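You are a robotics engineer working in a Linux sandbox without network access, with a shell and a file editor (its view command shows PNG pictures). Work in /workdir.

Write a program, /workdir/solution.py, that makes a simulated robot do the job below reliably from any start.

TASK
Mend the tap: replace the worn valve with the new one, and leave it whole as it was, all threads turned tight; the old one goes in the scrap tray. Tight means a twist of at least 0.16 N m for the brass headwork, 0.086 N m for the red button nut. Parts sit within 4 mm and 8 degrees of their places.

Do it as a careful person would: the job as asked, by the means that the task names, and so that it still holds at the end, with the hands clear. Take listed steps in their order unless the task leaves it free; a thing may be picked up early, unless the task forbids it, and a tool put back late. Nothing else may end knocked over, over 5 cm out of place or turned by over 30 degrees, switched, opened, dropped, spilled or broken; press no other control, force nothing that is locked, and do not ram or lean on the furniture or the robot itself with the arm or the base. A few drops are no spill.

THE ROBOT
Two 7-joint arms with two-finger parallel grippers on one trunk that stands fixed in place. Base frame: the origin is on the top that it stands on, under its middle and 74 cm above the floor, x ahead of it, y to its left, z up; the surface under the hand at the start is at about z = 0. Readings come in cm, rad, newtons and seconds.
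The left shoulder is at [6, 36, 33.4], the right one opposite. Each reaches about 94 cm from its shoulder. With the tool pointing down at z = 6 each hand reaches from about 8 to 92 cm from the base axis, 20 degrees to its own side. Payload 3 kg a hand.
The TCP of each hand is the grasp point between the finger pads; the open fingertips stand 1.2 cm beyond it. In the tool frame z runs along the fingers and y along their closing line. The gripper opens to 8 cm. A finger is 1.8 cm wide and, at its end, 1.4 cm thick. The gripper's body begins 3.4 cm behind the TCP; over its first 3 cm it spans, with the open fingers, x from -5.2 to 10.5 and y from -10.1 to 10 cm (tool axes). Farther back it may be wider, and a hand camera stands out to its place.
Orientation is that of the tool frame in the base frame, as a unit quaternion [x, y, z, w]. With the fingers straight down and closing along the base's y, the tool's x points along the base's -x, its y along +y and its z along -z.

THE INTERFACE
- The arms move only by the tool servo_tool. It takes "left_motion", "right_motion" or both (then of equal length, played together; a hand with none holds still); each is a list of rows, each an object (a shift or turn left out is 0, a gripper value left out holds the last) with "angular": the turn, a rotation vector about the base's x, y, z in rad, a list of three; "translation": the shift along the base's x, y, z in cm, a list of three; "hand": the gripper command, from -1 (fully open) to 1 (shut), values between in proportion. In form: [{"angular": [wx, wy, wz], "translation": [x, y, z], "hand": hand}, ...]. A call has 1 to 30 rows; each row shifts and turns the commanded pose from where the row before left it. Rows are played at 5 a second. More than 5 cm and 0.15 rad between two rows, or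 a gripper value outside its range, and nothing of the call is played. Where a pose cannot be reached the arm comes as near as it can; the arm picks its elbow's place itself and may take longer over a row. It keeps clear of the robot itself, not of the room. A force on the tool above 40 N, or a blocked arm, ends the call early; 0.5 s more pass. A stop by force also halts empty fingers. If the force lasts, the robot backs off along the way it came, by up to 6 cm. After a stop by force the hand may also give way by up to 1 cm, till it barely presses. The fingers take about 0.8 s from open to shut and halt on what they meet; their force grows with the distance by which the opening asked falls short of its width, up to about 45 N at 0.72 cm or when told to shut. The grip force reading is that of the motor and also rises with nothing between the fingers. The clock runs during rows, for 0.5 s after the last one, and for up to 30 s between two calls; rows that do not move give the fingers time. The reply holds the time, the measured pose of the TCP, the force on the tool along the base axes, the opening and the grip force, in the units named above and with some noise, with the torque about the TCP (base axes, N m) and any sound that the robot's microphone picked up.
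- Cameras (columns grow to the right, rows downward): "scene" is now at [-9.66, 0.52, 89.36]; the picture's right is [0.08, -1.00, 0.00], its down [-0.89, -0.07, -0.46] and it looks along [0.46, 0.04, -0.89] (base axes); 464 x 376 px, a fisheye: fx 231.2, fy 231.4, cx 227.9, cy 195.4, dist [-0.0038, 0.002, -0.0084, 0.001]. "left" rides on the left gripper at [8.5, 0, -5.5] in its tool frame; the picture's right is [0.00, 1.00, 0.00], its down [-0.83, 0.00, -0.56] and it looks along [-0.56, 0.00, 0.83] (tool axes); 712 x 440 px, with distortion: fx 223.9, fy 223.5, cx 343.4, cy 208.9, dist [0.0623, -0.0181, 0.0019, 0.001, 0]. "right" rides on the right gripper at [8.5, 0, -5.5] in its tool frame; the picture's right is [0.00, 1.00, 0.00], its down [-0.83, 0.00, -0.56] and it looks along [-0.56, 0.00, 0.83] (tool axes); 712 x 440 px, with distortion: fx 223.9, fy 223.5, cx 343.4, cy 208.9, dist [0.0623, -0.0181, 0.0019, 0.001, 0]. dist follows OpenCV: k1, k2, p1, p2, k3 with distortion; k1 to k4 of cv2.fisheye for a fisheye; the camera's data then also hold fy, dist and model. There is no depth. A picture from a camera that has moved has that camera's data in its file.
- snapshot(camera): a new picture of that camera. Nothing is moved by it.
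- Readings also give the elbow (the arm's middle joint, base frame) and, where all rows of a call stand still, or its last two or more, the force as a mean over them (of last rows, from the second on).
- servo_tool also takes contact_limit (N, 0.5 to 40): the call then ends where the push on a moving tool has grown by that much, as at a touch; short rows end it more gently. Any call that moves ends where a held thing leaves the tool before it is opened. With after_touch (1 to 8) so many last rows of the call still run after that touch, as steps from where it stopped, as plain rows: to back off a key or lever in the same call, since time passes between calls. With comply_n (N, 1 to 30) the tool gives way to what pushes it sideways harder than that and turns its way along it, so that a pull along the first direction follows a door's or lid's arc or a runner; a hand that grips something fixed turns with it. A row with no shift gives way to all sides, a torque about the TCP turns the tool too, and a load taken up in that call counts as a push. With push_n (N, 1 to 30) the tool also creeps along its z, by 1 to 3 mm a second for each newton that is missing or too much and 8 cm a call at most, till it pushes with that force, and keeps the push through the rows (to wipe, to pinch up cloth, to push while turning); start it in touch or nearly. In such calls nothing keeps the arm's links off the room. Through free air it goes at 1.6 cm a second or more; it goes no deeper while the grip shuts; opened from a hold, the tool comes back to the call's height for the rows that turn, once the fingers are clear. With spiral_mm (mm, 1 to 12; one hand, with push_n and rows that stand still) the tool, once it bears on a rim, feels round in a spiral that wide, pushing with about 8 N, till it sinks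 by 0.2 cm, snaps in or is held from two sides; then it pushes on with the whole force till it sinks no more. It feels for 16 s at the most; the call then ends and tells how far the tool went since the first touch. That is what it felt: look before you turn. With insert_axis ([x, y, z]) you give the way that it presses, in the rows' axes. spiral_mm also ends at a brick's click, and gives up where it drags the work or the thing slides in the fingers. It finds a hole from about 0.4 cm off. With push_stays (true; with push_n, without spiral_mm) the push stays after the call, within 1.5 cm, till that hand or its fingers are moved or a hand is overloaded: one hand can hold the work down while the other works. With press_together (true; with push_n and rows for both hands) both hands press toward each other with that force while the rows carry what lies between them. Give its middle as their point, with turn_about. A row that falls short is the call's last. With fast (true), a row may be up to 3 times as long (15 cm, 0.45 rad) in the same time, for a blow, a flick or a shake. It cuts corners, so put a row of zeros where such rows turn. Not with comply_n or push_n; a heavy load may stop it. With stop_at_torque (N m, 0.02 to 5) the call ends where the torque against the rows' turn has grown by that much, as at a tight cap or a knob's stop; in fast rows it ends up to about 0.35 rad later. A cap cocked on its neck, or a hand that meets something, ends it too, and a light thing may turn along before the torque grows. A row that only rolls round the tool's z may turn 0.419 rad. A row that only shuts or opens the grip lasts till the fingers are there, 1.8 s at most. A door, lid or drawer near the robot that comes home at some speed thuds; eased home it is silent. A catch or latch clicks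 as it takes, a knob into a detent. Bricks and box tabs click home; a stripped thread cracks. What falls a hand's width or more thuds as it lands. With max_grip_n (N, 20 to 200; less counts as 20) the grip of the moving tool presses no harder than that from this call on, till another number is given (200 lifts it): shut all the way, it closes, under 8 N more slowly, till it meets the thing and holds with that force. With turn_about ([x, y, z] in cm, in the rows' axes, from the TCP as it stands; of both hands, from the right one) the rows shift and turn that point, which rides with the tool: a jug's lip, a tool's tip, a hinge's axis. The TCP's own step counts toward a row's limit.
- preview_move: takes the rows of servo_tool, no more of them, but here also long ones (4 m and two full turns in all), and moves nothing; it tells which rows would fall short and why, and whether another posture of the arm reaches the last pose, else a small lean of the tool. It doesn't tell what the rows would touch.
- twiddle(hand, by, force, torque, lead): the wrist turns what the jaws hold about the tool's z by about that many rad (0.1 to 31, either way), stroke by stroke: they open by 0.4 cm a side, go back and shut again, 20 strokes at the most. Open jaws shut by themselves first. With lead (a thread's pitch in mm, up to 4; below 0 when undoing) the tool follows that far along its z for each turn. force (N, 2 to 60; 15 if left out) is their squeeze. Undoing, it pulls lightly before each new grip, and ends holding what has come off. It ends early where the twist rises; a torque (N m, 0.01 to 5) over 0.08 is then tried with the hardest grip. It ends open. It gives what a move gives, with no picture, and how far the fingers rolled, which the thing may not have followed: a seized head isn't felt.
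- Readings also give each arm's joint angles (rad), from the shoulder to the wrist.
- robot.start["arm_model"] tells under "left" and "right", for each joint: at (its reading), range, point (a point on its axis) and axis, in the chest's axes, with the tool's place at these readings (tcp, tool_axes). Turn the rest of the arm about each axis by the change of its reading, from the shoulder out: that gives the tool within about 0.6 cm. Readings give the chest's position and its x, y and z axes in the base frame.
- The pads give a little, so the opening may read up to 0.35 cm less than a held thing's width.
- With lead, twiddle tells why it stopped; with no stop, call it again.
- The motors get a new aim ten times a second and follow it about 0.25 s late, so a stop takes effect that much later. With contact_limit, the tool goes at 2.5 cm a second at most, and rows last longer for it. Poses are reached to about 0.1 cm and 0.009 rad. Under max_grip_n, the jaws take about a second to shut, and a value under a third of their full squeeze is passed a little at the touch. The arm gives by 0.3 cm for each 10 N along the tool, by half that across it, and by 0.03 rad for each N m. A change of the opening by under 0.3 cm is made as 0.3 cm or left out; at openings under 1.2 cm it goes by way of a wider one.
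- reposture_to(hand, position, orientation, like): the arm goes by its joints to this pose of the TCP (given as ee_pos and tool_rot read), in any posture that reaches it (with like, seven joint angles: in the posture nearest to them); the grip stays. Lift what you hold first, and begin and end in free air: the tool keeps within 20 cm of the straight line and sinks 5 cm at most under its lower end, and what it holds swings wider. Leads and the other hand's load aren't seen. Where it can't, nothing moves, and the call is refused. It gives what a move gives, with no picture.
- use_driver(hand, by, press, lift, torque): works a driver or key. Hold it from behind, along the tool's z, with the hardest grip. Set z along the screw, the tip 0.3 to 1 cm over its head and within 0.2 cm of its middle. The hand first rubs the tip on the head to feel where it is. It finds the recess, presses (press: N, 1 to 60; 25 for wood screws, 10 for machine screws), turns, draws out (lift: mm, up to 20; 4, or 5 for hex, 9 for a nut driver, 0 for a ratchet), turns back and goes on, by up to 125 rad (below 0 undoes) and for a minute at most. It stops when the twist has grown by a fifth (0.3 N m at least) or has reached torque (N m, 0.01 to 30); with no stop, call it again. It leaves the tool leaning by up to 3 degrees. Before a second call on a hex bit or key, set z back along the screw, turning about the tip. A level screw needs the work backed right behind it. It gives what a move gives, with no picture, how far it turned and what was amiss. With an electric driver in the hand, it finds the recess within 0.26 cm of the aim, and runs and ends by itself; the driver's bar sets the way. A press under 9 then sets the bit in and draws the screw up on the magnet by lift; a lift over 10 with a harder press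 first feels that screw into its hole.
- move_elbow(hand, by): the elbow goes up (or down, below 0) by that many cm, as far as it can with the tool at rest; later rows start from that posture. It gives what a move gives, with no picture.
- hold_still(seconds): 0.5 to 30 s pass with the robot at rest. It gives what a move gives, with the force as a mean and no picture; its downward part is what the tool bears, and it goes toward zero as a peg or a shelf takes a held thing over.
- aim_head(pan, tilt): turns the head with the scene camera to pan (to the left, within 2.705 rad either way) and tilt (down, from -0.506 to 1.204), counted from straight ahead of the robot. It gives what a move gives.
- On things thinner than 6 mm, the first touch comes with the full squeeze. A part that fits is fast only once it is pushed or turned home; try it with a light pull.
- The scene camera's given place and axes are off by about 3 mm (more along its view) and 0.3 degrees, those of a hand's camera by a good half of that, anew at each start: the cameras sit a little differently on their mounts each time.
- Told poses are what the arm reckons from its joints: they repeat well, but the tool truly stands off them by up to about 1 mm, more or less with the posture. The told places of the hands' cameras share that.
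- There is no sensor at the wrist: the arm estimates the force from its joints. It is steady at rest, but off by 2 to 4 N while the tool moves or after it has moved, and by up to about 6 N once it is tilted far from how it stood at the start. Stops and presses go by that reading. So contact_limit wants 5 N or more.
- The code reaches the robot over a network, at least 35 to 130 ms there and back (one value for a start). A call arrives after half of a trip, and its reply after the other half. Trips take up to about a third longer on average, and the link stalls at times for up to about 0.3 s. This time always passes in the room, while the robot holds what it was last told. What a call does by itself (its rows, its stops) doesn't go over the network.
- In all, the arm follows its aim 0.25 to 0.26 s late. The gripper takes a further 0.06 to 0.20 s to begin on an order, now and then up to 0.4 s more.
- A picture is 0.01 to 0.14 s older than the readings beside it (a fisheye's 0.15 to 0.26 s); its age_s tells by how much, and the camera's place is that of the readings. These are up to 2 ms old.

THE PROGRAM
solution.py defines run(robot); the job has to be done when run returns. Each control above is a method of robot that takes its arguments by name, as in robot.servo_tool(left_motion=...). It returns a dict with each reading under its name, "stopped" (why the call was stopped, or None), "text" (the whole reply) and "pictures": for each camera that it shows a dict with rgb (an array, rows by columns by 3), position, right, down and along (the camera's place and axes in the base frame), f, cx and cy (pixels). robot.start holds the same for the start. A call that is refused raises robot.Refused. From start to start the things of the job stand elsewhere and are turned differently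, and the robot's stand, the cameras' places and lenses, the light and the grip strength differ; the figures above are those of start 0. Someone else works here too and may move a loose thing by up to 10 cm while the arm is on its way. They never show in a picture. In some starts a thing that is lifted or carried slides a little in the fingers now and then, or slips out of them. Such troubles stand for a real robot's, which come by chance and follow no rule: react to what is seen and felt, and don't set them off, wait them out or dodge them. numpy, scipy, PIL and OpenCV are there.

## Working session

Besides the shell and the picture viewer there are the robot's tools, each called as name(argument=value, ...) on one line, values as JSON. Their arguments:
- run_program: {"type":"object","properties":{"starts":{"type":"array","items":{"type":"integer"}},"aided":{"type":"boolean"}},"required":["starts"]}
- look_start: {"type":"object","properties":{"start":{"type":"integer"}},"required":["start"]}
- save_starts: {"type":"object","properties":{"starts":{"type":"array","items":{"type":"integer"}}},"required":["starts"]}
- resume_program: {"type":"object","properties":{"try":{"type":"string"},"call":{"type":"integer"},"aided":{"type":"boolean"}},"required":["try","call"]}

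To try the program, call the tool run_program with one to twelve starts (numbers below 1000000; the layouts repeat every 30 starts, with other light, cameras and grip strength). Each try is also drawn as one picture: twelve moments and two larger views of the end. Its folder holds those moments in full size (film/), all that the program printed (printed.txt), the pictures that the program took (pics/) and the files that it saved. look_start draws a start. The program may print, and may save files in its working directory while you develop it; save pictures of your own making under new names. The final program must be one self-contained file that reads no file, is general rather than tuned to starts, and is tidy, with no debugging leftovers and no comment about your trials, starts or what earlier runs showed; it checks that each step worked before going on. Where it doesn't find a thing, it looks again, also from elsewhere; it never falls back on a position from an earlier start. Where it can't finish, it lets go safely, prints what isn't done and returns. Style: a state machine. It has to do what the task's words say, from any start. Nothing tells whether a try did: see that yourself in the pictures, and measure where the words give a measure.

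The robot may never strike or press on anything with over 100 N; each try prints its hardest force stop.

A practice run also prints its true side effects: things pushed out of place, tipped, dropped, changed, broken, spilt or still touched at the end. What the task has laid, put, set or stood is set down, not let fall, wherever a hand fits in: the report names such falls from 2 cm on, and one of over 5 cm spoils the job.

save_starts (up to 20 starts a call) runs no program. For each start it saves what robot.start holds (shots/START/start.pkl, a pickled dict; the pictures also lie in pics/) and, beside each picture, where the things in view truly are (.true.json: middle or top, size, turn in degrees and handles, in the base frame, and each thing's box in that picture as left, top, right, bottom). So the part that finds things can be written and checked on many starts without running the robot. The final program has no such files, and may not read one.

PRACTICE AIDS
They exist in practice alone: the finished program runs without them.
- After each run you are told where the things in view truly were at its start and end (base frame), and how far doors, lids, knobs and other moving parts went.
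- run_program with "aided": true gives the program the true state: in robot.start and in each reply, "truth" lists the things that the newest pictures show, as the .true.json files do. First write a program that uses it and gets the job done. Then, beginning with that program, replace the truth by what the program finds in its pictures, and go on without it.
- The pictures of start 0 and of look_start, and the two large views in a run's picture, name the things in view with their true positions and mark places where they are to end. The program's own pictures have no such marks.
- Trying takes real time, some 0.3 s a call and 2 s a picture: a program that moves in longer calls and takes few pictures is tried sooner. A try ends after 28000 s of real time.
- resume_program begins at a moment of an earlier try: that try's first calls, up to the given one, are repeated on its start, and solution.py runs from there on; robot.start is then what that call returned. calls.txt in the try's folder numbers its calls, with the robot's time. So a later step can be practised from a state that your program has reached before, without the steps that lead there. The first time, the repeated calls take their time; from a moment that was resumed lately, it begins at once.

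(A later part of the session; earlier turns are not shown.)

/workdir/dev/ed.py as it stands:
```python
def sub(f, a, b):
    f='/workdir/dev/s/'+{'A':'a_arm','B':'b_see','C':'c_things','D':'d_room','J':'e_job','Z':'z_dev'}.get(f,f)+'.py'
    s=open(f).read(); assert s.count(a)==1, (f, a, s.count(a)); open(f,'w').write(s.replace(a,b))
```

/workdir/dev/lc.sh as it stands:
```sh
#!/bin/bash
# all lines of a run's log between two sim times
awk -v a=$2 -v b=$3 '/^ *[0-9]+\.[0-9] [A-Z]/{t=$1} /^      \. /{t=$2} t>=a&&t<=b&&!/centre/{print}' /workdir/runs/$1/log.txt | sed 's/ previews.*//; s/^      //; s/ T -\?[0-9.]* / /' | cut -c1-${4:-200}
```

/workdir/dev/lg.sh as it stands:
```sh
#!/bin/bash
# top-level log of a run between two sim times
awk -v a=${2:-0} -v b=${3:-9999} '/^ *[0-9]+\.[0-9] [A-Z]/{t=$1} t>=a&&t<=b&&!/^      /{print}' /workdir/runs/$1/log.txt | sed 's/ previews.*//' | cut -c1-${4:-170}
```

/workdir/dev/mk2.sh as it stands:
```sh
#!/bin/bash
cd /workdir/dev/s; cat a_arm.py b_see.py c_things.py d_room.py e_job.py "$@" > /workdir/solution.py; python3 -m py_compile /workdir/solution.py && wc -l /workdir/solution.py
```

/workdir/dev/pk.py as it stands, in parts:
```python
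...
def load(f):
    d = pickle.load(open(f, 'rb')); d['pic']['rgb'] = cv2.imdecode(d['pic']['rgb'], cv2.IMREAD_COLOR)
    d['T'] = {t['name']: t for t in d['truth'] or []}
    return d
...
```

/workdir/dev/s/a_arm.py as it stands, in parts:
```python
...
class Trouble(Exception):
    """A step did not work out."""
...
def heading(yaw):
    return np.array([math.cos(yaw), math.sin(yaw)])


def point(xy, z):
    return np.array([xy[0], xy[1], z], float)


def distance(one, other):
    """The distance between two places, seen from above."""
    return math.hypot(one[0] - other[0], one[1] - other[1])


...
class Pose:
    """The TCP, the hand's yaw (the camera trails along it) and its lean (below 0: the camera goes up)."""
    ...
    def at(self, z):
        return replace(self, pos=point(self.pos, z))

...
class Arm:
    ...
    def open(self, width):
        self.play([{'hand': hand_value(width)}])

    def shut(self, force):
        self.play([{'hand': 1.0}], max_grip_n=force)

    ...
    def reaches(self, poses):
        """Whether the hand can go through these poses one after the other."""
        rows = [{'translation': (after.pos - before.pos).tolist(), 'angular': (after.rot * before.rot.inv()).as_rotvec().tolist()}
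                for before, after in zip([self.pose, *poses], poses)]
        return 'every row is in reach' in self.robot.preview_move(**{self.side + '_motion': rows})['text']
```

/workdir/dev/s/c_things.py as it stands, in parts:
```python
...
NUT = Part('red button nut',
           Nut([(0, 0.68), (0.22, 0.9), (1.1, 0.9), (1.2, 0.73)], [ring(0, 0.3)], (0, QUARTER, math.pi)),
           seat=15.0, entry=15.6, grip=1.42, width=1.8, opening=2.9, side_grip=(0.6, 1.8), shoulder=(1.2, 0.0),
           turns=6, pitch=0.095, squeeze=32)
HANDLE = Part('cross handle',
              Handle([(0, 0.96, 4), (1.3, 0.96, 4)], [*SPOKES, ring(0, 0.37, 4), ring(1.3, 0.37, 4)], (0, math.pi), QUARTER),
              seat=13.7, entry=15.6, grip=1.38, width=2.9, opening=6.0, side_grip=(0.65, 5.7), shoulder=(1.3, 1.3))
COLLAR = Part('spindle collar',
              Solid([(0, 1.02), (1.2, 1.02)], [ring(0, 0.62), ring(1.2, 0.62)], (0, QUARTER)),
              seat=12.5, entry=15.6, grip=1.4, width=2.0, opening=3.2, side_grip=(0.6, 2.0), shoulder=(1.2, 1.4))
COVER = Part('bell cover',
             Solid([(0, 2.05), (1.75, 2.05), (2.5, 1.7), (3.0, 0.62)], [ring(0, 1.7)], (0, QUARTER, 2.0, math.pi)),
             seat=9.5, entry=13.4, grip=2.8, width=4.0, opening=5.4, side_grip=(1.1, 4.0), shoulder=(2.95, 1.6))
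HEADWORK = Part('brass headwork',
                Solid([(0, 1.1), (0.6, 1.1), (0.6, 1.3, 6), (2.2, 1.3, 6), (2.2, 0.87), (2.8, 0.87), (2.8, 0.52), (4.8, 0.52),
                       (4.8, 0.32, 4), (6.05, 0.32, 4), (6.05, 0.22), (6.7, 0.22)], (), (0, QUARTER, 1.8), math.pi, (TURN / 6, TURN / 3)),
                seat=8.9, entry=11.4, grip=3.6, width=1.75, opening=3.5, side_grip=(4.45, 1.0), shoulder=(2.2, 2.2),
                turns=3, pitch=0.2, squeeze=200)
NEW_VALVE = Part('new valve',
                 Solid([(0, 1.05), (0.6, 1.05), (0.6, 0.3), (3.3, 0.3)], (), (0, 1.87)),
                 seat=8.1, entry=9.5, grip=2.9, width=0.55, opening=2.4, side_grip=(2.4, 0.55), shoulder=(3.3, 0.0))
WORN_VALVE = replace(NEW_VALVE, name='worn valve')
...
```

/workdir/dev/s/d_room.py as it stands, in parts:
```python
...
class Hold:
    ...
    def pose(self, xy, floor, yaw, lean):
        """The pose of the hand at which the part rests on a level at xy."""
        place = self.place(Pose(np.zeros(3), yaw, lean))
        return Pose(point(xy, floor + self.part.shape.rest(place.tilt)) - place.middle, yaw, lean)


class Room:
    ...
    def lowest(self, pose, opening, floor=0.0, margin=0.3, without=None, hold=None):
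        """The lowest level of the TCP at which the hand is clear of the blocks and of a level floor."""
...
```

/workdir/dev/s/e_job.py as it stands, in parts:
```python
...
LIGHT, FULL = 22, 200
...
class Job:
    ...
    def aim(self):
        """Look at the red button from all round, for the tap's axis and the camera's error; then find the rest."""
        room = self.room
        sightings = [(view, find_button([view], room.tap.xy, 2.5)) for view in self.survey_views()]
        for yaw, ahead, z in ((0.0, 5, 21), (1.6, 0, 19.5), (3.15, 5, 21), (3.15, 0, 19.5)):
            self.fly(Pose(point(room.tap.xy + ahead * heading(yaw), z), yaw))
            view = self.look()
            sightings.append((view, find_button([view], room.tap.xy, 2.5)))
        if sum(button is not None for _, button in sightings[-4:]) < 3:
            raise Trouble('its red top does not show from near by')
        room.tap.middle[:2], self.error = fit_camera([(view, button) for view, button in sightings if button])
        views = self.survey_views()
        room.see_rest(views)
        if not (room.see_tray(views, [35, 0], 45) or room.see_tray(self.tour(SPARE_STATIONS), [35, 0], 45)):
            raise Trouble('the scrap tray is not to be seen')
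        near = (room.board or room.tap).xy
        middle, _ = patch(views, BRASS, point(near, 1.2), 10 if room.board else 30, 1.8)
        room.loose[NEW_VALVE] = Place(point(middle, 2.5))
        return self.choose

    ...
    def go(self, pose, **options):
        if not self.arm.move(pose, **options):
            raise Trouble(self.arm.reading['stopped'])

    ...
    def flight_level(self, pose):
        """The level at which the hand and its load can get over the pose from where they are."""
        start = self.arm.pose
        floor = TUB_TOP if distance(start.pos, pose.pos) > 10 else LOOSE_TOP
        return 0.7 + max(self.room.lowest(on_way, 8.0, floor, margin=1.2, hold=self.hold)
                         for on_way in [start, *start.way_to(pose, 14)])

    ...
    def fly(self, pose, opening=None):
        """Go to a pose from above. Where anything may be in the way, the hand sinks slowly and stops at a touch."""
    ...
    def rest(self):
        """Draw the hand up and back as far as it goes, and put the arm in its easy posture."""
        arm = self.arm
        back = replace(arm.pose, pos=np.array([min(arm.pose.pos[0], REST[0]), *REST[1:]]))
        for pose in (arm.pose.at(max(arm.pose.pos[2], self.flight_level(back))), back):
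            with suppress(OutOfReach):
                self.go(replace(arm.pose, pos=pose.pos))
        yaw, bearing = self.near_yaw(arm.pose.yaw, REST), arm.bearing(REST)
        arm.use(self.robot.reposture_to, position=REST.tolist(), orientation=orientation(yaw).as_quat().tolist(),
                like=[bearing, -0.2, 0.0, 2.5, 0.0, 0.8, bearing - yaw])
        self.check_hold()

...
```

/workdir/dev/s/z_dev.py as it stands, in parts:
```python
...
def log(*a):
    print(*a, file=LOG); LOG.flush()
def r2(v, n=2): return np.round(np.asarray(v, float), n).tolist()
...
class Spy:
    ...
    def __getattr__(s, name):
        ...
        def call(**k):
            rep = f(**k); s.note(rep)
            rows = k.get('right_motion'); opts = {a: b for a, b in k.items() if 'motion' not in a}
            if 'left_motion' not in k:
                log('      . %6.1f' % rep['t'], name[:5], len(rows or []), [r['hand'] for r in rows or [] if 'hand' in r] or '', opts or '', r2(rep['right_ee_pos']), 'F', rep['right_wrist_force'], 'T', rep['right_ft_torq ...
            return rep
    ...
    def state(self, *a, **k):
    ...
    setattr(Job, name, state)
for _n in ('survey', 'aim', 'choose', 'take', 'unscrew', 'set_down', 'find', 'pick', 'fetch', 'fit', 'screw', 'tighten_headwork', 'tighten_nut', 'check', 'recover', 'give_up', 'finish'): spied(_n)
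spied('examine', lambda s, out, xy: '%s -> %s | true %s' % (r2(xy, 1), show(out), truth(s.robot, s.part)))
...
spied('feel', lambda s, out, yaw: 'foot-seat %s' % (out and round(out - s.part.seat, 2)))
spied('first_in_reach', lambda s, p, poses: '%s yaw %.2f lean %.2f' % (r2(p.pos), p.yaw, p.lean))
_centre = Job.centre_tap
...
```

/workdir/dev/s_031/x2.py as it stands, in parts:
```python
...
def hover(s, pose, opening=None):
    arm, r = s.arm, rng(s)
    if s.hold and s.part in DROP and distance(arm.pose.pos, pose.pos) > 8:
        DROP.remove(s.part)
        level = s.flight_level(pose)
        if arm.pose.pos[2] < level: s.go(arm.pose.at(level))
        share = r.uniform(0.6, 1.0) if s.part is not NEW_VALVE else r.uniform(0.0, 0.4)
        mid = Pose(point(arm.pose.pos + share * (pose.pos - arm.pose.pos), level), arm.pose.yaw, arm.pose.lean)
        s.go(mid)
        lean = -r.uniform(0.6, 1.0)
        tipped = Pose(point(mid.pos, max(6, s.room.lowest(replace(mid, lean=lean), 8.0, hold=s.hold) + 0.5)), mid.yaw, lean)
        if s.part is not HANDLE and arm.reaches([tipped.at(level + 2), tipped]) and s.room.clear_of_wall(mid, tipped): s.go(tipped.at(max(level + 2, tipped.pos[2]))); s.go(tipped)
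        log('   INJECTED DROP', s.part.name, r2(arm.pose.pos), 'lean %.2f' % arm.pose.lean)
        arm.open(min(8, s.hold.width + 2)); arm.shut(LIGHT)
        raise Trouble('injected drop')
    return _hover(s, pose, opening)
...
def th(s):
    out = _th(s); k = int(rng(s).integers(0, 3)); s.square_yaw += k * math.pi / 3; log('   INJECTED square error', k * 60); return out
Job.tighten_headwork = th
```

```bash
cd /workdir; python3 - <<'E'
import json,glob
for f in glob.glob('/workdir/shots/20/pics/*.true.json'):
    d=json.load(open(f)); L=d if isinstance(d,list) else d.get('things',d)
    print(f[-25:],[(t['name'],t.get('centre'),t.get('tilt')) for t in L if 'valve' in t['name'] or 'board' in t['name']])
E
t=$(grep "PICK brass" runs/032_start24/log.txt | awk '{print $1}'); dev/lc.sh 032_start24 $t $(python3 -c "print($t+34)") 175; dev/lc.sh 032_start20 440 497 170
```

```text
/pics/000_scene.true.json []
/pics/000_right.true.json []
0/pics/000_left.true.json []
.  409.4 servo 1   [18.81, 20.72, 11.36] F [-0.2, 0.2, 2.5] w 8.01 q [0.8, 0.5, 0.5, 2.1, -0.4, 0.7, -1.3] 
find_part 1 [24.74, 19.56, 3.35] yaw 169 tilt 0 score 0.62
find_part 1 [24.73, 19.57, 3.35] yaw 170 tilt 0 score 0.61
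   examine [24.8, 19.6] -> [24.73, 19.57, 3.35] yaw 170 tilt 0 score 0.61 | true [24.8, 19.5, 3.3] yaw -10.0 tilt 0
 409.4 PICK brass headwork
   first_in_reach [24.73, 19.57, 3.6] yaw 2.75 lean 0.00
.  413.6 servo 2 [0.125]  [24.72, 19.53, 8.96] F [-0.1, 0.8, 0.3] w 6.4 q [0.8, 0.5, 0.5, 2.1, -0.4, 0.6, -1.2] 
.  414.4 servo 1 [0.125]  [24.71, 19.51, 8.98] F [-0.3, -0.4, 1.1] w 4.8 q [0.8, 0.5, 0.4, 2.1, -0.4, 0.6, -1.2] 
.  415.2 servo 1   [24.7, 19.55, 8.25] F [1.0, -1.0, 1.6] w 3.5 q [0.8, 0.6, 0.4, 2.1, -0.4, 0.6, -1.2] 
.  417.9 servo 10  {'contact_limit': 9} [24.71, 19.59, 3.58] F [0.4, -1.2, 1.5] w 3.5 q [0.8, 0.7, 0.4, 2.0, -0.5, 0.5, -1.2] 
.  418.7 servo 1   [24.73, 19.58, 3.81] F [0.2, -0.3, 1.0] w 3.5 q [0.8, 0.7, 0.4, 2.0, -0.5, 0.5, -1.2] 
.  420.1 servo 1 [0.44999999999999996]  [24.72, 19.58, 3.78] F [0.2, -0.2, 1.0] w 2.2 q [0.8, 0.7, 0.4, 2.0, -0.5, 0.5, -1.2] 
.  421.9 servo 5  {'contact_limit': 6} [24.71, 19.57, 3.44] F [-0.3, -0.8, 1.1] w 2.2 q [0.8, 0.7, 0.4, 2.0, -0.5, 0.5, -1.2] stopped in row 5 (right hand): the force on the t
.  423.2 servo 1 [1.0] {'max_grip_n': 22} [24.71, 19.57, 3.44] F [-0.2, -0.9, 0.7] w 1.76 q [0.8, 0.7, 0.4, 2.0, -0.5, 0.5, -1.2] 
.  424.5 servo 1 [0.125]  [24.71, 19.57, 3.44] F [-0.2, -0.8, 0.7] w 3.48 q [0.8, 0.7, 0.4, 2.0, -0.5, 0.5, -1.2] 
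.  426.0 servo 4   [24.7, 19.55, 3.42] F [-1.3, -0.6, 0.6] w 3.48 q [0.6, 0.8, 0.7, 2.0, -0.8, 0.6, -2.6] 
.  426.8 servo 1   [24.71, 19.58, 3.65] F [-0.9, -1.1, 1.9] w 3.48 q [0.6, 0.8, 0.7, 2.0, -0.8, 0.6, -2.6] 
.  428.2 servo 1 [0.44999999999999996]  [24.7, 19.57, 3.62] F [-0.9, -1.0, 1.9] w 2.18 q [0.6, 0.8, 0.7, 2.0, -0.8, 0.6, -2.6] 
.  429.8 servo 5  {'contact_limit': 6} [24.72, 19.6, 3.46] F [0.2, -1.3, 1.5] w 2.18 q [0.6, 0.8, 0.7, 2.0, -0.8, 0.6, -2.6] stopped in row 5 (right hand): the force on the to
.  430.9 servo 1 [1.0] {'max_grip_n': 22} [24.74, 19.58, 3.43] F [-0.8, -0.9, 0.9] w 1.76 q [0.6, 0.8, 0.7, 2.0, -0.8, 0.6, -2.6] 
.  432.1 servo 3   [24.71, 19.56, 4.9] F [-0.5, -0.5, -0.9] w 1.76 q [0.5, 0.7, 0.7, 2.0, -0.8, 0.7, -2.6] 
 432.1 FIT brass headwork
   first_in_reach [32.74, 7.65, 12.96] yaw 3.69 lean 0.00
.  433.7 servo 4   [24.69, 19.57, 15.98] F [0.3, -1.2, 0.2] w 1.76 q [0.4, 0.5, 0.9, 2.1, -0.6, 0.8, -2.7] 
.  435.3 servo 5   [32.72, 7.59, 15.96] F [0.7, -0.2, 0.1] w 1.76 q [0.1, 0.3, 0.9, 2.3, -0.4, 0.7, -2.4] 
.  436.2 servo 1   [32.7, 7.61, 15.33] F [0.2, -0.9, 0.2] w 1.76 q [0.1, 0.3, 0.9, 2.3, -0.4, 0.6, -2.4] 
.  440.4 servo 20  {'contact_limit': 6} [32.73, 7.64, 13.04] F [0.2, -0.3, 2.3] w 1.74 q [0.2, 0.4, 0.8, 2.3, -0.5, 0.6, -2.3] stopped in row 18 (right hand): the force on the
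   contact [32.8, 7.7, 12.8] yaw -53.0 tilt 0 wanted 45 axis [32.74, 7.65]
 440.4 SCREW brass headwork
.  440.2 repos 0  {'hand': 'right', 'position': [36.0, -10.0, 28.0], 'orientation': [-0.9955172553428829, -0.09458009470588016, 0.0, -0.0], 'like': [0.714090698612158, -0
   TROUBLE in first_in_reach : the hand cannot get there
find_part 2 [23.23, 31.11, 1.65] yaw 0 tilt 0 score 0.38
   examine [23.3, 31.1] -> [23.23, 31.11, 1.65] yaw 0 tilt 0 score 0.38 | true [23.2, 30.5, 1.9] yaw -23.0 tilt 32
 440.2 FETCH new valve
   first_in_reach [23.23, 31.11, 2.23] yaw 3.40 lean 0.00
.  446.3 servo 13 [-0.375]  [23.51, 30.06, 13.83] F [0.9, -1.2, -0.1] w 5.48 q [0.7, 0.8, 0.7, 1.6, -0.6, 1.0, -1.7] 
   TROUBLE in fetch : the hand cannot get there
 446.3 RECOVER new valve
.  447.1 servo 1   [23.61, 30.01, 13.84] F [0.8, -0.9, -0.2] w 5.48 q [0.7, 0.8, 0.7, 1.6, -0.6, 1.0, -1.7] 
.  447.9 servo 1 [-0.3700000000000001]  [23.61, 30.01, 13.84] F [0.8, -0.9, -0.1] w 5.48 q [0.7, 0.8, 0.7, 1.6, -0.6, 1.0, -1.7] 
.  448.7 servo 1   [23.61, 30.01, 13.84] F [0.7, -0.9, -0.1] w 5.48 q [0.7, 0.8, 0.7, 1.6, -0.6, 1.0, -1.7] 
.  451.9 servo 13   [23.55, -10.01, 28.03] F [1.7, 1.6, -1.3] w 5.48 q [0.4, -0.8, 0.6, 2.8, 0.5, 1.1, -2.8] 
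.  454.4 repos 0  {'hand': 'right', 'position': [36.0, -10.0, 28.0], 'orientation': [-0.9917780653782345, -0.12796979735315064, 0.0, -0.0], 'like': [0.714090698612158, -0
 454.4 FIND new valve
   first_in_reach [28.01, 34.73, 9.65] yaw 0.65 lean 0.00
.  460.9 servo 21 [-1.0]  [28.0, 34.77, 13.47] F [2.1, -1.3, -0.6] w 7.98 q [1.1, 0.8, 0.2, 1.3, -0.2, 1.0, 0.7] 
.  462.6 servo 2   [28.22, 34.76, 9.65] F [1.3, -0.7, 0.9] w 7.98 q [1.1, 0.9, 0.2, 1.3, -0.2, 0.9, 0.7] 
find_part 1 [23.24, 31.12, 1.65] yaw -2 tilt 0 score 0.43
   first_in_reach [23.24, 31.12, 9.65] yaw 3.01 lean 0.00
.  469.8 servo 18 [-1.0]  [23.35, 31.16, 9.66] F [1.6, -0.9, -0.6] w 7.98 q [0.4, 1.4, 1.4, 1.5, -1.4, 1.4, -1.1] 
.  471.0 servo 2   [23.29, 31.14, 13.44] F [1.2, -0.4, -1.7] w 7.98 q [0.4, 1.4, 1.4, 1.5, -1.4, 1.4, -1.1] 
.  474.2 servo 13   [23.29, -10.01, 28.0] F [1.5, 0.9, -0.4] w 7.98 q [-0.9, 1.5, 2.1, 2.8, -1.0, 1.7, -1.1] 
.  480.3 repos 0  {'hand': 'right', 'position': [36.0, -10.0, 28.0], 'orientation': [-0.9976869451830486, 0.06797616796581586, 0.0, 0.0], 'like': [0.714090698612158, -0.2
   TROUBLE in first_in_reach : the hand cannot get there
find_part 2 [23.23, 31.13, 1.65] yaw -4 tilt 0 score 0.38
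   examine [23.2, 31.1] -> [23.23, 31.13, 1.65] yaw -4 tilt 0 score 0.38 | true [23.2, 30.5, 1.9] yaw -23.0 tilt 32
 480.3 FETCH new valve
   first_in_reach [23.23, 31.13, 2.35] yaw 2.09 lean 0.15
.  487.9 servo 13 [-0.375]  [23.21, 31.14, 13.61] F [-0.8, -1.4, -0.1] w 5.48 q [0.8, 0.7, 0.5, 1.7, -0.3, 0.7, -0.6] 
.  488.9 servo 2   [23.23, 31.14, 8.35] F [1.4, -0.9, -0.2] w 5.48 q [0.9, 0.8, 0.5, 1.7, -0.4, 0.7, -0.6] 
.  492.1 servo 13  {'contact_limit': 9} [23.21, 31.19, 2.38] F [-0.2, -1.8, 0.1] w 5.48 q [0.9, 0.9, 0.4, 1.6, -0.4, 0.6, -0.6] 
.  494.5 servo 1 [1.0] {'max_grip_n': 22} [23.15, 31.12, 2.37] F [0.7, -1.0, -0.3] w 0.59 q [0.9, 0.9, 0.4, 1.6, -0.4, 0.6, -0.6] stopped in row 1 (right hand): the held 
.  495.8 servo 3   [23.23, 31.08, 3.86] F [1.7, -0.8, -1.7] w 0.59 q [0.9, 0.9, 0.4, 1.7, -0.4, 0.6, -0.6] 
 495.8 SET_DOWN new valve
   first_in_reach [41.0, -38.72, 1.44] yaw 2.09 lean 0.15
```

```bash
cd /workdir; cat > /tmp/e.py <<'E'
exec(open('/workdir/dev/ed.py').read())
sub('J','''            self.fly(Pose(point(room.tap.xy + ahead * heading(yaw), z), yaw))
''','''            with suppress(OutOfReach):
                self.fly(Pose(point(room.tap.xy + ahead * heading(yaw), z), yaw))
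''')
E
python3 /tmp/e.py; cat > dev/s/x3.py <<'E'

# ---- experiment: drops anywhere on the way ----
_hover = Job.hover
RNG = DROP = None
def rng(s):
    global RNG, DROP
    if RNG is None:
        RNG = np.random.default_rng(int(1000 * abs(s.robot.start['right_ee_pos'][0] + s.robot.start['right_ee_pos'][1])))
        cases = [(p, st) for p in (NUT, HANDLE, COLLAR, COVER, HEADWORK) for st in ('set_down', 'fit')] + [(WORN_VALVE, 'set_down'), (NEW_VALVE, 'fit')]
        DROP = [cases[i] for i in RNG.choice(len(cases), 3, replace=False)]
    return RNG
def hover(s, pose, opening=None):
    arm, r = s.arm, rng(s)
    case = (s.part, s.robot.state.rsplit('_', 1)[0])
    if s.hold and case in DROP and distance(arm.pose.pos, pose.pos) > 8:
        DROP.remove(case)
        level = s.flight_level(pose)
        if arm.pose.pos[2] < level: s.go(arm.pose.at(level))
        share = r.uniform(0.0, 1.0)
        mid = Pose(point(arm.pose.pos + share * (pose.pos - arm.pose.pos), level), arm.pose.yaw + share * (pose.yaw - arm.pose.yaw), arm.pose.lean)
        s.go(mid)
        tipped = replace(mid, lean=-r.uniform(0.0, 0.45))
        if arm.reaches([tipped]) and s.room.lowest(tipped, 8.0, hold=s.hold) < level: s.go(tipped)
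        log('   INJECTED DROP', s.part.name, r2(arm.pose.pos), 'lean %.2f' % arm.pose.lean)
        arm.open(min(8, s.hold.width + 2)); arm.shut(LIGHT)
        raise Trouble('injected drop')
    return _hover(s, pose, opening)
Job.hover = hover
_th = Job.tighten_headwork
def th(s):
    out = _th(s); k = int(rng(s).integers(0, 3)); s.square_yaw += k * math.pi / 3; log('   INJECTED square error', k * 60); return out
Job.tighten_headwork = th
E
dev/mk2.sh z_dev.py x3.py
```

```text
1559 /workdir/solution.py
```

run_program(starts=[43,60,61,62,63,64,65,66], aided=true)

```text
start 43: the program ran to its end; ended at 976 s after 658 calls; force stops 0; side effects: none; picture: runs/033_start43/film.png
truly, at the start (base frame, cm): pillar tap middle [19.9, 17.8, 4.8], turned -66.0 degrees; new valve middle [27.0, 37.0, 2.6], turned -90.0 degrees; bell cover middle [21.2, 18.4, 11.0], turned -66.0 degrees; cross handle middle [21.2, 18.4, 14.4], turned -66.0 degrees; scrap top [28.2, -14.9, 0.4], turned -109.0 degrees; orange t-shirt middle [59.3, 13.9, 3.6], its own corners (two of the hem, then the upper outer ends) [[51.4, 13.5, 0.5], [58.6, 14.3, 0.5], [64.2, 4.1, 0.5], [53.8, 21.6, 0.5]], the middle of its top edge [67.7, 11.6, 0.9], 21% lying open; white washing tub middle [59.0, 13.0, 4.5], turned -90.0 degrees; tap leaflet middle [48.9, 52.7, 13.3], turned -85.0 degrees
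truly, at the end (base frame, cm): pillar tap middle [19.9, 17.8, 4.8], turned -66.0 degrees; new valve middle [21.3, 18.4, 9.8], turned -60.0 degrees; bell cover middle [21.2, 18.4, 11.0], turned -64.0 degrees; cross handle middle [21.2, 18.4, 14.4], turned -59.0 degrees; worn valve middle [29.6, -13.9, 2.1], turned -96.0 degrees; scrap top [28.2, -14.9, 0.4], turned -109.0 degrees; scrap tray middle [28.2, -14.9, 1.3], turned -109.0 degrees; tap leaflet middle [48.9, 52.7, 13.3], turned -85.0 degrees
cross handle: injected drop
new valve: injected drop
new valve: looking for it
red button nut: injected drop
The tap is mended and the worn valve is in the scrap tray.

start 60: the program ran to its end; ended at 1420 s after 1012 calls; force stops 1, the hardest at 40 N; side effects: none; picture: runs/033_start60/film.png
truly, at the start (base frame, cm): pillar tap middle [21.2, 8.4, 4.8], turned -124.0 degrees; bell cover middle [22.5, 7.6, 11.0], turned -124.0 degrees; cross handle middle [22.5, 7.6, 14.4], turned -124.0 degrees; scrap top [29.6, -24.2, 0.4], turned -96.0 degrees; tap leaflet middle [49.3, 43.3, 13.3], turned -84.0 degrees; orange t-shirt middle [59.3, 3.9, 3.6], its own corners (two of the hem, then the upper outer ends) [[51.4, 3.5, 0.5], [58.6, 4.3, 0.5], [64.2, -5.9, 0.5], [53.8, 11.6, 0.5]], the middle of its top edge [67.7, 1.6, 0.9], 21% lying open; white washing tub middle [59.0, 3.0, 4.5], turned -90.0 degrees; spares board middle [27.3, 26.7, 0.5], turned -92.0 degrees; scrap tray middle [29.6, -24.2, 1.3], turned -96.0 degrees
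truly, at the end (base frame, cm): pillar tap middle [21.2, 8.4, 4.8], turned -124.0 degrees; bell cover middle [22.5, 7.6, 11.0], turned 127.0 degrees; black spindle collar middle [22.4, 7.6, 13.1], turned 177.0 degrees; cross handle middle [22.4, 7.6, 14.4], turned -128.0 degrees; worn valve middle [31.3, -23.6, 1.1], turned 164.0 degrees; scrap top [29.6, -24.2, 0.4], turned -96.0 degrees; scrap tray middle [29.6, -24.2, 1.3], turned -96.0 degrees; tap leaflet middle [49.3, 43.3, 13.3], turned -84.0 degrees; orange t-shirt middle [59.3, 3.9, 3.6], its own corners (two of the hem, then the upper outer ends) [[51.4, 3.5, 0.5], [58.6, 4.3, 0.5], [64.2, -5.9, 0.5], [53.8, 11.6, 0.5]], the middle of its top edge [67.7, 1.6, 0.9], 21% lying open; white washing tub middle [59.0, 3.0, 4.5], turned -90.0 degrees
red button nut: injected drop
red button nut: looking for it
bell cover: injected drop
bell cover: looking for it
worn valve: injected drop
worn valve: looking for it
worn valve: the hand cannot get there
bell cover: looking for it
bell cover: it is not between the fingers
bell cover: looking for it
red button nut: the hand cannot get there
The tap is mended and the worn valve is in the scrap tray.

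start 61: the program ran to its end; ended at 1095 s after 900 calls; force stops 0; side effects: none; picture: runs/033_start61/film.png
truly, at the start (base frame, cm): pillar tap middle [20.0, 13.1, 4.8], turned -103.0 degrees; bell cover middle [21.5, 12.8, 11.0], turned -103.0 degrees; cross handle middle [21.5, 12.8, 14.4], turned -103.0 degrees; scrap top [24.5, -15.2, 0.4], turned -86.0 degrees; tap leaflet middle [42.0, 52.0, 13.3], turned -90.0 degrees; orange t-shirt middle [54.3, 13.9, 3.6], its own corners (two of the hem, then the upper outer ends) [[46.4, 13.5, 0.5], [53.6, 14.3, 0.5], [59.2, 4.1, 0.5], [48.8, 21.6, 0.5]], the middle of its top edge [62.7, 11.6, 0.9], 21% lying open; white washing tub middle [54.0, 13.0, 4.5], turned -90.0 degrees
truly, at the end (base frame, cm): pillar tap middle [20.0, 13.1, 4.8], turned -103.0 degrees; bell cover middle [21.5, 12.8, 11.0], turned -103.0 degrees; cross handle middle [21.5, 12.8, 14.4], turned -103.0 degrees; worn valve middle [25.7, -14.3, 2.1], turned -103.0 degrees; scrap top [24.5, -15.2, 0.4], turned -86.0 degrees; tap leaflet middle [42.0, 52.0, 13.3], turned -90.0 degrees; scrap tray middle [24.5, -15.2, 1.3], turned -86.0 degrees
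cross handle: injected drop
cross handle: looking for it
new valve: injected drop
new valve: looking for it
new valve: the hand cannot get there
brass headwork: injected drop
brass headwork: looking for it
The tap is mended and the worn valve is in the scrap tray.

start 62: the program ran to its end; ended at 1820 s after 4811 calls; force stops 0; side effects: none; picture: runs/033_start62/film.png
truly, at the start (base frame, cm): pillar tap middle [23.0, 9.9, 4.8], turned -115.0 degrees; new valve middle [27.0, 42.0, 2.6], turned -90.0 degrees; bell cover middle [24.3, 9.3, 11.0], turned -115.0 degrees; cross handle middle [24.3, 9.3, 14.4], turned -115.0 degrees; scrap top [31.6, -13.3, 0.4], turned -73.0 degrees; orange t-shirt middle [59.3, 18.9, 3.6], its own corners (two of the hem, then the upper outer ends) [[51.4, 18.5, 0.5], [58.6, 19.3, 0.5], [64.2, 9.1, 0.5], [53.8, 26.6, 0.5]], the middle of its top edge [67.7, 16.6, 0.9], 21% lying open; white washing tub middle [59.0, 18.0, 4.5], turned -90.0 degrees; tap leaflet middle [49.2, 55.8, 13.3], turned -92.0 degrees; spares board middle [27.0, 42.0, 0.5], turned -90.0 degrees
truly, at the end (base frame, cm): pillar tap middle [23.0, 9.9, 4.8], turned -115.0 degrees; new valve middle [24.3, 9.3, 9.8], turned -89.0 degrees; bell cover middle [24.4, 9.3, 11.0], turned -115.0 degrees; black spindle collar middle [24.4, 9.3, 13.1], turned -99.0 degrees; cross handle middle [45.5, 19.9, 0.7], turned -41.0 degrees; brass headwork middle [24.3, 9.3, 12.3], turned -121.0 degrees; red button nut middle [32.5, 22.2, 0.6], turned -44.0 degrees; worn valve middle [32.8, -12.4, 2.1], turned -115.0 degrees; scrap top [31.6, -13.3, 0.4], turned -73.0 degrees; scrap tray middle [31.6, -13.3, 1.3], turned -73.0 degrees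; tap leaflet middle [49.2, 55.8, 13.3], turned -92.0 degrees
cross handle: injected drop
cross handle: looking for it
spindle collar: injected drop
spindle collar: looking for it
cross handle: looking for it
cross handle: the hand cannot get there
cross handle: looking for it
cross handle: the hand cannot get there
cross handle: the hand cannot get there
cross handle: the hand cannot get there
cross handle: looking for it
cross handle: it is nowhere to be seen
cross handle: looking for it
cross handle: the hand cannot get there
cross handle: the hand cannot get there
Not done: the cross handle is not fitted, the red button nut is not fitted

start 63: the program ran to its end; ended at 971 s after 643 calls; force stops 2, the hardest at 40 N; side effects: none; picture: runs/033_start63/film.png
truly, at the start (base frame, cm): pillar tap middle [25.1, 14.5, 4.8], turned -17.0 degrees; new valve middle [27.7, 30.8, 1.7], turned 120.0 degrees; bell cover middle [25.5, 15.9, 11.0], turned -17.0 degrees; cross handle middle [25.5, 15.9, 14.4], turned -17.0 degrees; scrap top [34.6, -17.1, 0.4], turned -98.0 degrees; tap leaflet middle [53.5, 50.9, 13.3], turned -90.0 degrees; orange t-shirt middle [64.3, 13.9, 3.6], its own corners (two of the hem, then the upper outer ends) [[56.4, 13.5, 0.5], [63.6, 14.3, 0.5], [69.2, 4.1, 0.5], [58.8, 21.6, 0.5]], the middle of its top edge [72.7, 11.6, 0.9], 21% lying open; white washing tub middle [64.0, 13.0, 4.5], turned -90.0 degrees
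truly, at the end (base frame, cm): pillar tap middle [25.1, 14.5, 4.8], turned -17.0 degrees; new valve middle [25.5, 15.9, 9.8], turned 120.0 degrees; bell cover middle [39.5, 13.0, 1.5], turned -17.0 degrees; black spindle collar middle [33.4, -2.0, 0.6], turned -17.0 degrees; cross handle middle [46.5, 0.4, 0.7], turned -169.0 degrees; brass headwork middle [29.5, 7.0, 3.6], turned -40.0 degrees; red button nut middle [38.5, 5.1, 0.6], turned 36.0 degrees; worn valve middle [36.2, -16.4, 2.1], turned -46.0 degrees; scrap top [34.6, -17.1, 0.4], turned -98.0 degrees; scrap tray middle [34.6, -17.1, 1.3], turned -98.0 degrees; tap leaflet middle [53.5, 50.9, 13.3], turned -90.0 degrees
cross handle: injected drop
cross handle: looking for it
brass headwork: injected drop
brass headwork: looking for it
brass headwork: the hand cannot get there
brass headwork: stopped in row 14 (right hand): the force on the tool passed its limit at 40 N (the readings are from after the stop); the commanded pose is now the measured one
brass headwork: stopped in row 14 (right hand): the force on the tool changed by as much as was asked; the commanded pose now lies on the row's line, as far along as the tool got
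brass headwork: stopped in row 14 (right hand): the force on the tool changed by as much as was asked; the commanded pose now lies on the row's line, as far along as the tool got
brass headwork: looking for it
brass headwork: stopped in row 14 (right hand): the force on the tool changed by as much as was asked; the commanded pose now lies on the row's line, as far along as the tool got
brass headwork: looking for it
brass headwork: stopped in row 14 (right hand): the force on the tool passed its limit at 40 N (the readings are from after the stop); the commanded pose is now the measured one
brass headwork: looking for it
brass headwork: stopped in row 14 (right hand): the force on the tool changed by as much as was asked; the commanded pose now lies on the row's line, as far along as the tool got
brass headwork: looking for it
brass headwork: it is not between the fingers
brass headwork: looking for it
brass headwork: it is not between the fingers
brass headwork: looking for it
brass headwork: it is not between the fingers
brass headwork: looking for it
brass headwork: it is not between the fingers
Not done: the brass headwork is not fitted, the bell cover is not fitted, the spindle collar is not fitted, the cross handle is not fitted, the red button nut is not fitted

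start 64: the program ran to its end; ended at 894 s after 991 calls; force stops 0; side effects: none; picture: runs/033_start64/film.png
truly, at the start (base frame, cm): pillar tap middle [29.4, 15.2, 4.8], turned -114.0 degrees; new valve middle [22.7, 35.0, 2.6], turned -89.0 degrees; bell cover middle [30.8, 14.6, 11.0], turned -114.0 degrees; black spindle collar middle [30.8, 14.6, 13.1], turned -114.0 degrees; cross handle middle [30.8, 14.6, 14.4], turned -114.0 degrees; red button nut middle [30.8, 14.6, 15.6], turned -114.0 degrees; scrap top [23.7, -16.5, 0.4], turned -78.0 degrees; tap leaflet middle [43.1, 52.2, 13.3], turned -87.0 degrees; orange t-shirt middle [54.3, 13.9, 3.6], its own corners (two of the hem, then the upper outer ends) [[46.4, 13.5, 0.5], [53.6, 14.3, 0.5], [59.2, 4.1, 0.5], [48.8, 21.6, 0.5]], the middle of its top edge [62.7, 11.6, 0.9], 21% lying open; white washing tub middle [54.0, 13.0, 4.5], turned -90.0 degrees; spares board middle [22.7, 35.0, 0.5], turned -89.0 degrees
truly, at the end (base frame, cm): pillar tap middle [29.4, 15.2, 4.8], turned -114.0 degrees; new valve middle [30.7, 14.6, 9.8], turned -89.0 degrees; bell cover middle [39.2, -30.2, 1.5], turned -113.0 degrees; black spindle collar middle [46.7, -22.5, 0.6], turned -143.0 degrees; cross handle middle [39.6, -15.5, 0.7], turned -143.0 degrees; brass headwork middle [42.7, -31.5, 1.0], turned -7.0 degrees; red button nut middle [27.6, -1.5, 0.6], turned -45.0 degrees; worn valve middle [24.9, -15.5, 2.1], turned -114.0 degrees; scrap top [23.7, -16.5, 0.4], turned -78.0 degrees; tap leaflet middle [43.1, 52.2, 13.3], turned -87.0 degrees; scrap tray middle [23.7, -16.5, 1.3], turned -78.0 degrees
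brass headwork: injected drop
brass headwork: looking for it
new valve: it found no way there; nothing moved
new valve: it found no way there; nothing moved
new valve: it found no way there; nothing moved
new valve: it found no way there; nothing moved
new valve: it found no way there; nothing moved
brass headwork: injected drop
brass headwork: looking for it
brass headwork: it is nowhere to be seen
brass headwork: looking for it
brass headwork: it is not between the fingers
brass headwork: looking for it
brass headwork: it is not between the fingers
brass headwork: looking for it
brass headwork: it is not between the fingers
brass headwork: looking for it
brass headwork: it is not between the fingers
brass headwork: looking for it
brass headwork: it is not between the fingers
Not done: the brass headwork is not fitted, the bell cover is not fitted, the spindle collar is not fitted, the cross handle is not fitted, the red button nut is not fitted

start 65: the program ran to its end; ended at 1093 s after 866 calls; force stops 0; side effects: none; picture: runs/033_start65/film.png
truly, at the start (base frame, cm): pillar tap middle [22.3, 16.0, 4.8], turned -70.0 degrees; bell cover middle [23.7, 16.6, 11.0], turned -70.0 degrees; cross handle middle [23.7, 16.6, 14.4], turned -70.0 degrees; scrap top [26.4, -18.3, 0.4], turned -87.0 degrees; tap leaflet middle [43.4, 51.0, 13.3], turned -89.0 degrees; orange t-shirt middle [54.3, 13.9, 3.6], its own corners (two of the hem, then the upper outer ends) [[46.4, 13.5, 0.5], [53.6, 14.3, 0.5], [59.2, 4.1, 0.5], [48.8, 21.6, 0.5]], the middle of its top edge [62.7, 11.6, 0.9], 21% lying open; white washing tub middle [54.0, 13.0, 4.5], turned -90.0 degrees; spares board middle [22.0, 37.0, 0.5], turned -90.0 degrees
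truly, at the end (base frame, cm): pillar tap middle [22.3, 16.1, 4.8], turned -70.0 degrees; bell cover middle [23.7, 16.6, 11.0], turned -71.0 degrees; black spindle collar middle [23.7, 16.5, 13.1], turned -88.0 degrees; cross handle middle [23.7, 16.6, 14.4], turned -67.0 degrees; worn valve middle [27.5, -17.7, 2.1], turned -100.0 degrees; scrap top [26.4, -18.3, 0.4], turned -87.0 degrees; scrap tray middle [26.4, -18.3, 1.3], turned -87.0 degrees; tap leaflet middle [43.4, 51.0, 13.3], turned -89.0 degrees
new valve: it is not between the fingers
new valve: looking for it
spindle collar: injected drop
cross handle: injected drop
red button nut: injected drop
red button nut: looking for it
The tap is mended and the worn valve is in the scrap tray.

start 66: the program ran to its end; ended at 1128 s after 910 calls; force stops 0; side effects: tp scrap was pushed out of place; picture: runs/033_start66/film.png
truly, at the start (base frame, cm): pillar tap middle [17.2, 16.4, 4.8], turned -108.0 degrees; new valve middle [22.0, 32.0, 2.6], turned -90.0 degrees; bell cover middle [18.7, 15.9, 11.0], turned -108.0 degrees; cross handle middle [18.7, 15.9, 14.4], turned -108.0 degrees; scrap top [27.0, -19.7, 0.4], turned -60.0 degrees; orange t-shirt middle [54.3, 8.9, 3.6], its own corners (two of the hem, then the upper outer ends) [[46.4, 8.5, 0.5], [53.6, 9.3, 0.5], [59.2, -0.9, 0.5], [48.8, 16.6, 0.5]], the middle of its top edge [62.7, 6.6, 0.9], 21% lying open; white washing tub middle [54.0, 8.0, 4.5], turned -90.0 degrees; tap leaflet middle [43.8, 48.4, 13.3], turned -86.0 degrees
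truly, at the end (base frame, cm): pillar tap middle [17.2, 16.4, 4.8], turned -108.0 degrees; new valve middle [35.0, -2.9, 1.7], turned -124.0 degrees; bell cover middle [34.9, 0.5, 1.5], turned 57.0 degrees; black spindle collar middle [26.5, -4.0, 0.7], turned -167.0 degrees; cross handle middle [31.7, 10.8, 0.7], turned -79.0 degrees; brass headwork middle [43.6, -21.1, 3.3], turned -172.0 degrees; red button nut middle [28.6, 1.8, 0.6], turned -34.0 degrees; worn valve middle [29.8, -15.2, 1.2], turned -57.0 degrees; scrap top [32.8, -10.3, 1.0], turned -89.0 degrees; scrap tray middle [32.8, -10.4, 1.9], turned -89.0 degrees; tap leaflet middle [43.8, 48.4, 13.3], turned -86.0 degrees
bell cover: stopped in row 5 (right hand): the held thing left the tool; the commanded pose is now the measured one
bell cover: looking for it
worn valve: injected drop
worn valve: looking for it
worn valve: the hand cannot get there
new valve: injected drop
new valve: looking for it
new valve: the hand cannot get there
new valve: the hand cannot get there
new valve: the hand cannot get there
new valve: the hand cannot get there
new valve: looking for it
new valve: it is not between the fingers
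new valve: looking for it
new valve: it is not between the fingers
new valve: looking for it
new valve: it is not between the fingers
new valve: looking for it
new valve: it is not between the fingers
new valve: looking for it
new valve: it is not between the fingers
new valve: looking for it
new valve: it is not between the fingers
new valve: looking for it
new valve: it is not between the fingers
Not done: the new valve is not fitted, the brass headwork is not fitted, the bell cover is not fitted, the spindle collar is not fitted, the cross handle is not fitted, the red button nut is not fitted
```

```bash
cd /workdir; F='first_in_reach\|feel foot'; dev/lg.sh 033_start66 190 900 150 | grep -v "feel foot" | head -90
```

```text
 199.3 TAKE bell cover
 213.4 SET_DOWN bell cover
   first_in_reach [43.66, -21.16, 2.8] yaw 2.56 lean 0.00
   TROUBLE in set_down : stopped in row 5 (right hand): the held thing left the tool; the commanded pose is now the measured one
 216.4 RECOVER bell cover
 222.7 FIND bell cover
   first_in_reach [20.35, 6.06, 12.6] yaw 2.93 lean 0.00
   first_in_reach [25.63, 8.8, 9.5] yaw 1.36 lean 0.00
   first_in_reach [25.63, 8.8, 9.5] yaw -0.21 lean 0.00
   examine [26.2, 4.8] -> None | true [34.9, 0.4, 1.5] yaw 60.0 tilt 180
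   first_in_reach [41.05, 4.46, 12.88] yaw 0.60 lean 0.00
   examine [36.1, 1.1] -> [34.75, 0.44, 1.5] yaw 1 tilt 0 score 0.60 | true [34.9, 0.4, 1.5] yaw 60.0 tilt 180
 251.3 TAKE brass headwork
 262.9 UNSCREW brass headwork
 311.5 SET_DOWN brass headwork
   first_in_reach [43.66, -21.16, 3.39] yaw 2.49 lean 0.00
 327.6 TAKE worn valve
 342.2 SET_DOWN worn valve
   first_in_reach [27.85, -18.69, 3.3] yaw 2.49 lean 0.00
   INJECTED DROP worn valve [27.54, -17.53, 15.4] lean -0.06
   TROUBLE in set_down : injected drop
 350.4 RECOVER worn valve
 357.2 FIND worn valve
   first_in_reach [22.75, -13.91, 10.05] yaw 2.49 lean 0.00
   first_in_reach [30.43, -15.57, 10.05] yaw 0.92 lean 0.00
   first_in_reach [30.43, -15.57, 10.05] yaw -0.66 lean 0.00
   examine [27.5, -17.6] -> None | true [28.2, -24.2, 1.1] yaw -31.0 tilt 107
   first_in_reach [34.02, -20.3, 10.05] yaw 0.60 lean 0.00
   first_in_reach [26.25, -22.89, 11.75] yaw 2.56 lean 0.40
   first_in_reach [29.6, -26.16, 9.69] yaw -0.97 lean -0.30
   examine [29.1, -23.7] -> [28.19, -24.25, 1.17] yaw 224 tilt 107 score 0.56 | true [28.2, -24.2, 1.1] yaw -31.0 tilt 107
 406.7 PICK worn valve
   TROUBLE in first_in_reach : the hand cannot get there
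   TROUBLE in pick : the hand cannot get there
 412.8 RECOVER worn valve
 417.0 FIND worn valve
   first_in_reach [33.84, -26.24, 10.05] yaw -0.34 lean 0.00
   first_in_reach [28.96, -21.99, 9.69] yaw 1.23 lean -0.30
   first_in_reach [25.9, -23.42, 11.75] yaw 2.80 lean 0.40
   examine [28.2, -24.2] -> [28.2, -24.27, 1.17] yaw 224 tilt 107 score 0.59 | true [28.2, -24.2, 1.1] yaw -31.0 tilt 107
 438.4 FETCH worn valve
   first_in_reach [28.2, -24.27, 1.73] yaw 3.14 lean 0.00
 453.2 SET_DOWN worn valve
   first_in_reach [27.85, -18.72, 1.72] yaw 3.14 lean 0.00
   first_in_reach [30.75, -14.72, 1.72] yaw 3.14 lean 0.00
 477.3 FIND worn valve
   first_in_reach [24.75, -14.73, 10.05] yaw 3.14 lean 0.00
   first_in_reach [29.7, -14.95, 10.05] yaw 1.57 lean 0.00
   first_in_reach [29.7, -14.95, 10.05] yaw 0.00 lean 0.00
   examine [30.8, -14.7] -> [29.7, -14.96, 1.17] yaw 191 tilt 107 score 0.56 | true [29.8, -14.9, 1.2] yaw -58.0 tilt 108
 493.4 FIND new valve
   first_in_reach [27.59, 34.38, 10.55] yaw 0.40 lean 0.00
   examine [22.1, 32.1] -> [21.98, 32.01, 2.55] yaw 4 tilt 0 score 0.68 | true [22.0, 32.0, 2.6] yaw -90.0 tilt 0
 498.5 PICK new valve
   first_in_reach [21.98, 32.01, 3.8] yaw 0.59 lean -0.20
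 513.4 SET_DOWN new valve
   first_in_reach [53.66, -32.16, 2.9] yaw 0.59 lean -0.20
 538.0 FIND new valve
   first_in_reach [58.64, -28.82, 9.65] yaw 0.59 lean 0.00
   examine [53.7, -32.2] -> [53.7, -32.19, 1.65] yaw 3 tilt 0 score 0.76 | true [53.7, -32.2, 1.7] yaw -87.0 tilt 0
 542.0 PICK new valve
   first_in_reach [53.7, -32.19, 2.9] yaw 0.59 lean 0.00
 556.9 FIT new valve
   first_in_reach [18.65, 15.9, 11.0] yaw 2.16 lean 0.00
   INJECTED DROP new valve [26.58, 5.02, 15.4] lean -0.42
   TROUBLE in fit : injected drop
 566.5 RECOVER new valve
 572.9 FIND new valve
   first_in_reach [23.27, 9.98, 9.65] yaw 2.16 lean 0.00
   first_in_reach [28.3, 1.72, 9.65] yaw 3.73 lean 0.00
   first_in_reach [28.3, 1.72, 9.65] yaw 0.59 lean 0.00
   examine [26.6, 5.0] -> None | true [35.0, -2.9, 1.7] yaw -124.0 tilt 0
   first_in_reach [29.91, -24.62, 9.65] yaw 0.60 lean 0.00
   examine [25.0, -28.0] -> None | true [35.0, -2.9, 1.7] yaw -124.0 tilt 0
   first_in_reach [39.84, 0.01, 12.88] yaw 0.60 lean 0.00
   examine [34.9, -3.4] -> [34.98, -2.89, 1.65] yaw 5 tilt 0 score 0.88 | true [35.0, -2.9, 1.7] yaw -124.0 tilt 0
 611.0 PICK new valve
   TROUBLE in first_in_reach : the hand cannot get there
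   TROUBLE in pick : the hand cannot get there
 616.7 RECOVER new valve
 620.9 FIND new valve
   first_in_reach [39.93, 0.49, 12.88] yaw 0.60 lean 0.00
   examine [35.0, -2.9] -> [34.95, -2.91, 1.65] yaw 3 tilt 0 score 0.89 | true [35.0, -2.9, 1.7] yaw -124.0 tilt 0
 624.0 FETCH new valve
   TROUBLE in first_in_reach : the hand cannot get there
   TROUBLE in fetch : the hand cannot get there
 628.4 RECOVER new valve
 632.6 FIND new valve
   first_in_reach [39.91, 0.47, 12.88] yaw 0.60 lean 0.00
   examine [35.0, -2.9] -> [34.95, -2.91, 1.65] yaw 1 tilt 0 score 0.86 | true [35.0, -2.9, 1.7] yaw -124.0 tilt 0
```

```bash
cd /workdir; dev/lg.sh 033_start64 330 760 150 | grep -v "feel foot\|first_in_reach" | head -64
```

```text
 344.9 SET_DOWN worn valve
 365.0 FIND worn valve
   examine [24.9, -15.5] -> [24.95, -15.55, 2.05] yaw 1 tilt 0 score 0.83 | true [24.9, -15.5, 2.1] yaw -114.0 tilt 0
 372.5 FIND new valve
   examine [22.5, 35.0] -> [22.75, 34.98, 2.55] yaw 5 tilt 0 score 0.67 | true [22.7, 35.0, 2.6] yaw -89.0 tilt 0
 378.1 PICK new valve
 388.6 FIT new valve
   TROUBLE in fit : it found no way there; nothing moved
 392.4 RECOVER new valve
   TROUBLE in recover : it found no way there; nothing moved
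 396.7 RECOVER new valve
   TROUBLE in recover : it found no way there; nothing moved
 398.4 RECOVER new valve
   TROUBLE in recover : it found no way there; nothing moved
 400.0 RECOVER new valve
   TROUBLE in recover : it found no way there; nothing moved
 401.6 RECOVER new valve
 408.0 SET_DOWN new valve
 420.6 FIND new valve
   examine [49.7, -29.4] -> [49.66, -29.52, 1.65] yaw 4 tilt 0 score 0.76 | true [49.6, -29.5, 1.7] yaw -89.0 tilt 0
 422.9 PICK new valve
 437.8 FIT new valve
 449.6 CHECK new valve
 460.0 FIND brass headwork
   examine [53.9, -14.7] -> [53.89, -14.67, 1.3] yaw 352 tilt 90 score 0.43 | true [53.9, -14.6, 1.3] yaw 81.0 tilt 90
 469.7 PICK brass headwork
 485.1 SET_DOWN brass headwork
 506.5 FIND brass headwork
   examine [48.7, -34.4] -> [48.52, -34.12, 3.35] yaw 171 tilt 0 score 0.60 | true [48.4, -34.1, 3.3] yaw -7.0 tilt 0
 509.5 PICK brass headwork
 529.5 FIT brass headwork
   INJECTED DROP brass headwork [44.32, -22.58, 15.94] lean -0.38
   TROUBLE in fit : injected drop
 537.3 RECOVER brass headwork
 543.5 FIND brass headwork
   examine [44.2, -22.6] -> None | true [42.7, -31.5, 1.0] yaw -7.0 tilt 103
   examine [18.3, -23.0] -> None | true [42.7, -31.5, 1.0] yaw -7.0 tilt 103
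   examine [16.4, -14.3] -> None | true [42.7, -31.5, 1.0] yaw -7.0 tilt 103 (old)
   examine [34.8, 7.4] -> None | true [42.7, -31.5, 1.0] yaw -7.0 tilt 103 (old)
   examine [38.8, 16.6] -> None | true [42.7, -31.5, 1.0] yaw -7.0 tilt 103 (old)
   examine [5.8, -27.9] -> None | true [42.7, -31.5, 1.0] yaw -7.0 tilt 103
   examine [11.4, -41.8] -> None | true [42.7, -31.5, 1.0] yaw -7.0 tilt 103
   examine [2.1, -28.4] -> None | true [42.7, -31.5, 1.0] yaw -7.0 tilt 103 (old)
   TROUBLE in find : it is nowhere to be seen
 654.0 RECOVER brass headwork
 661.7 FIND brass headwork
   examine [22.7, 35.4] -> None | true [42.7, -31.5, 1.0] yaw -7.0 tilt 103 (old)
 676.6 FETCH brass headwork
   TROUBLE in fetch : it is not between the fingers
 688.4 RECOVER brass headwork
 696.7 FIND brass headwork
   examine [22.7, 35.4] -> None | true [42.7, -31.5, 1.0] yaw -7.0 tilt 103 (old)
   examine [22.7, 35.5] -> None | true [42.7, -31.5, 1.0] yaw -7.0 tilt 103 (old)
 716.7 FETCH brass headwork
   TROUBLE in fetch : it is not between the fingers
 729.8 RECOVER brass headwork
 738.1 FIND brass headwork
   examine [22.7, 35.5] -> None | true [42.7, -31.5, 1.0] yaw -7.0 tilt 103 (old)
   examine [22.7, 35.4] -> None | true [42.7, -31.5, 1.0] yaw -7.0 tilt 103 (old)
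 758.6 FETCH brass headwork
   TROUBLE in fetch : it is not between the fingers
```

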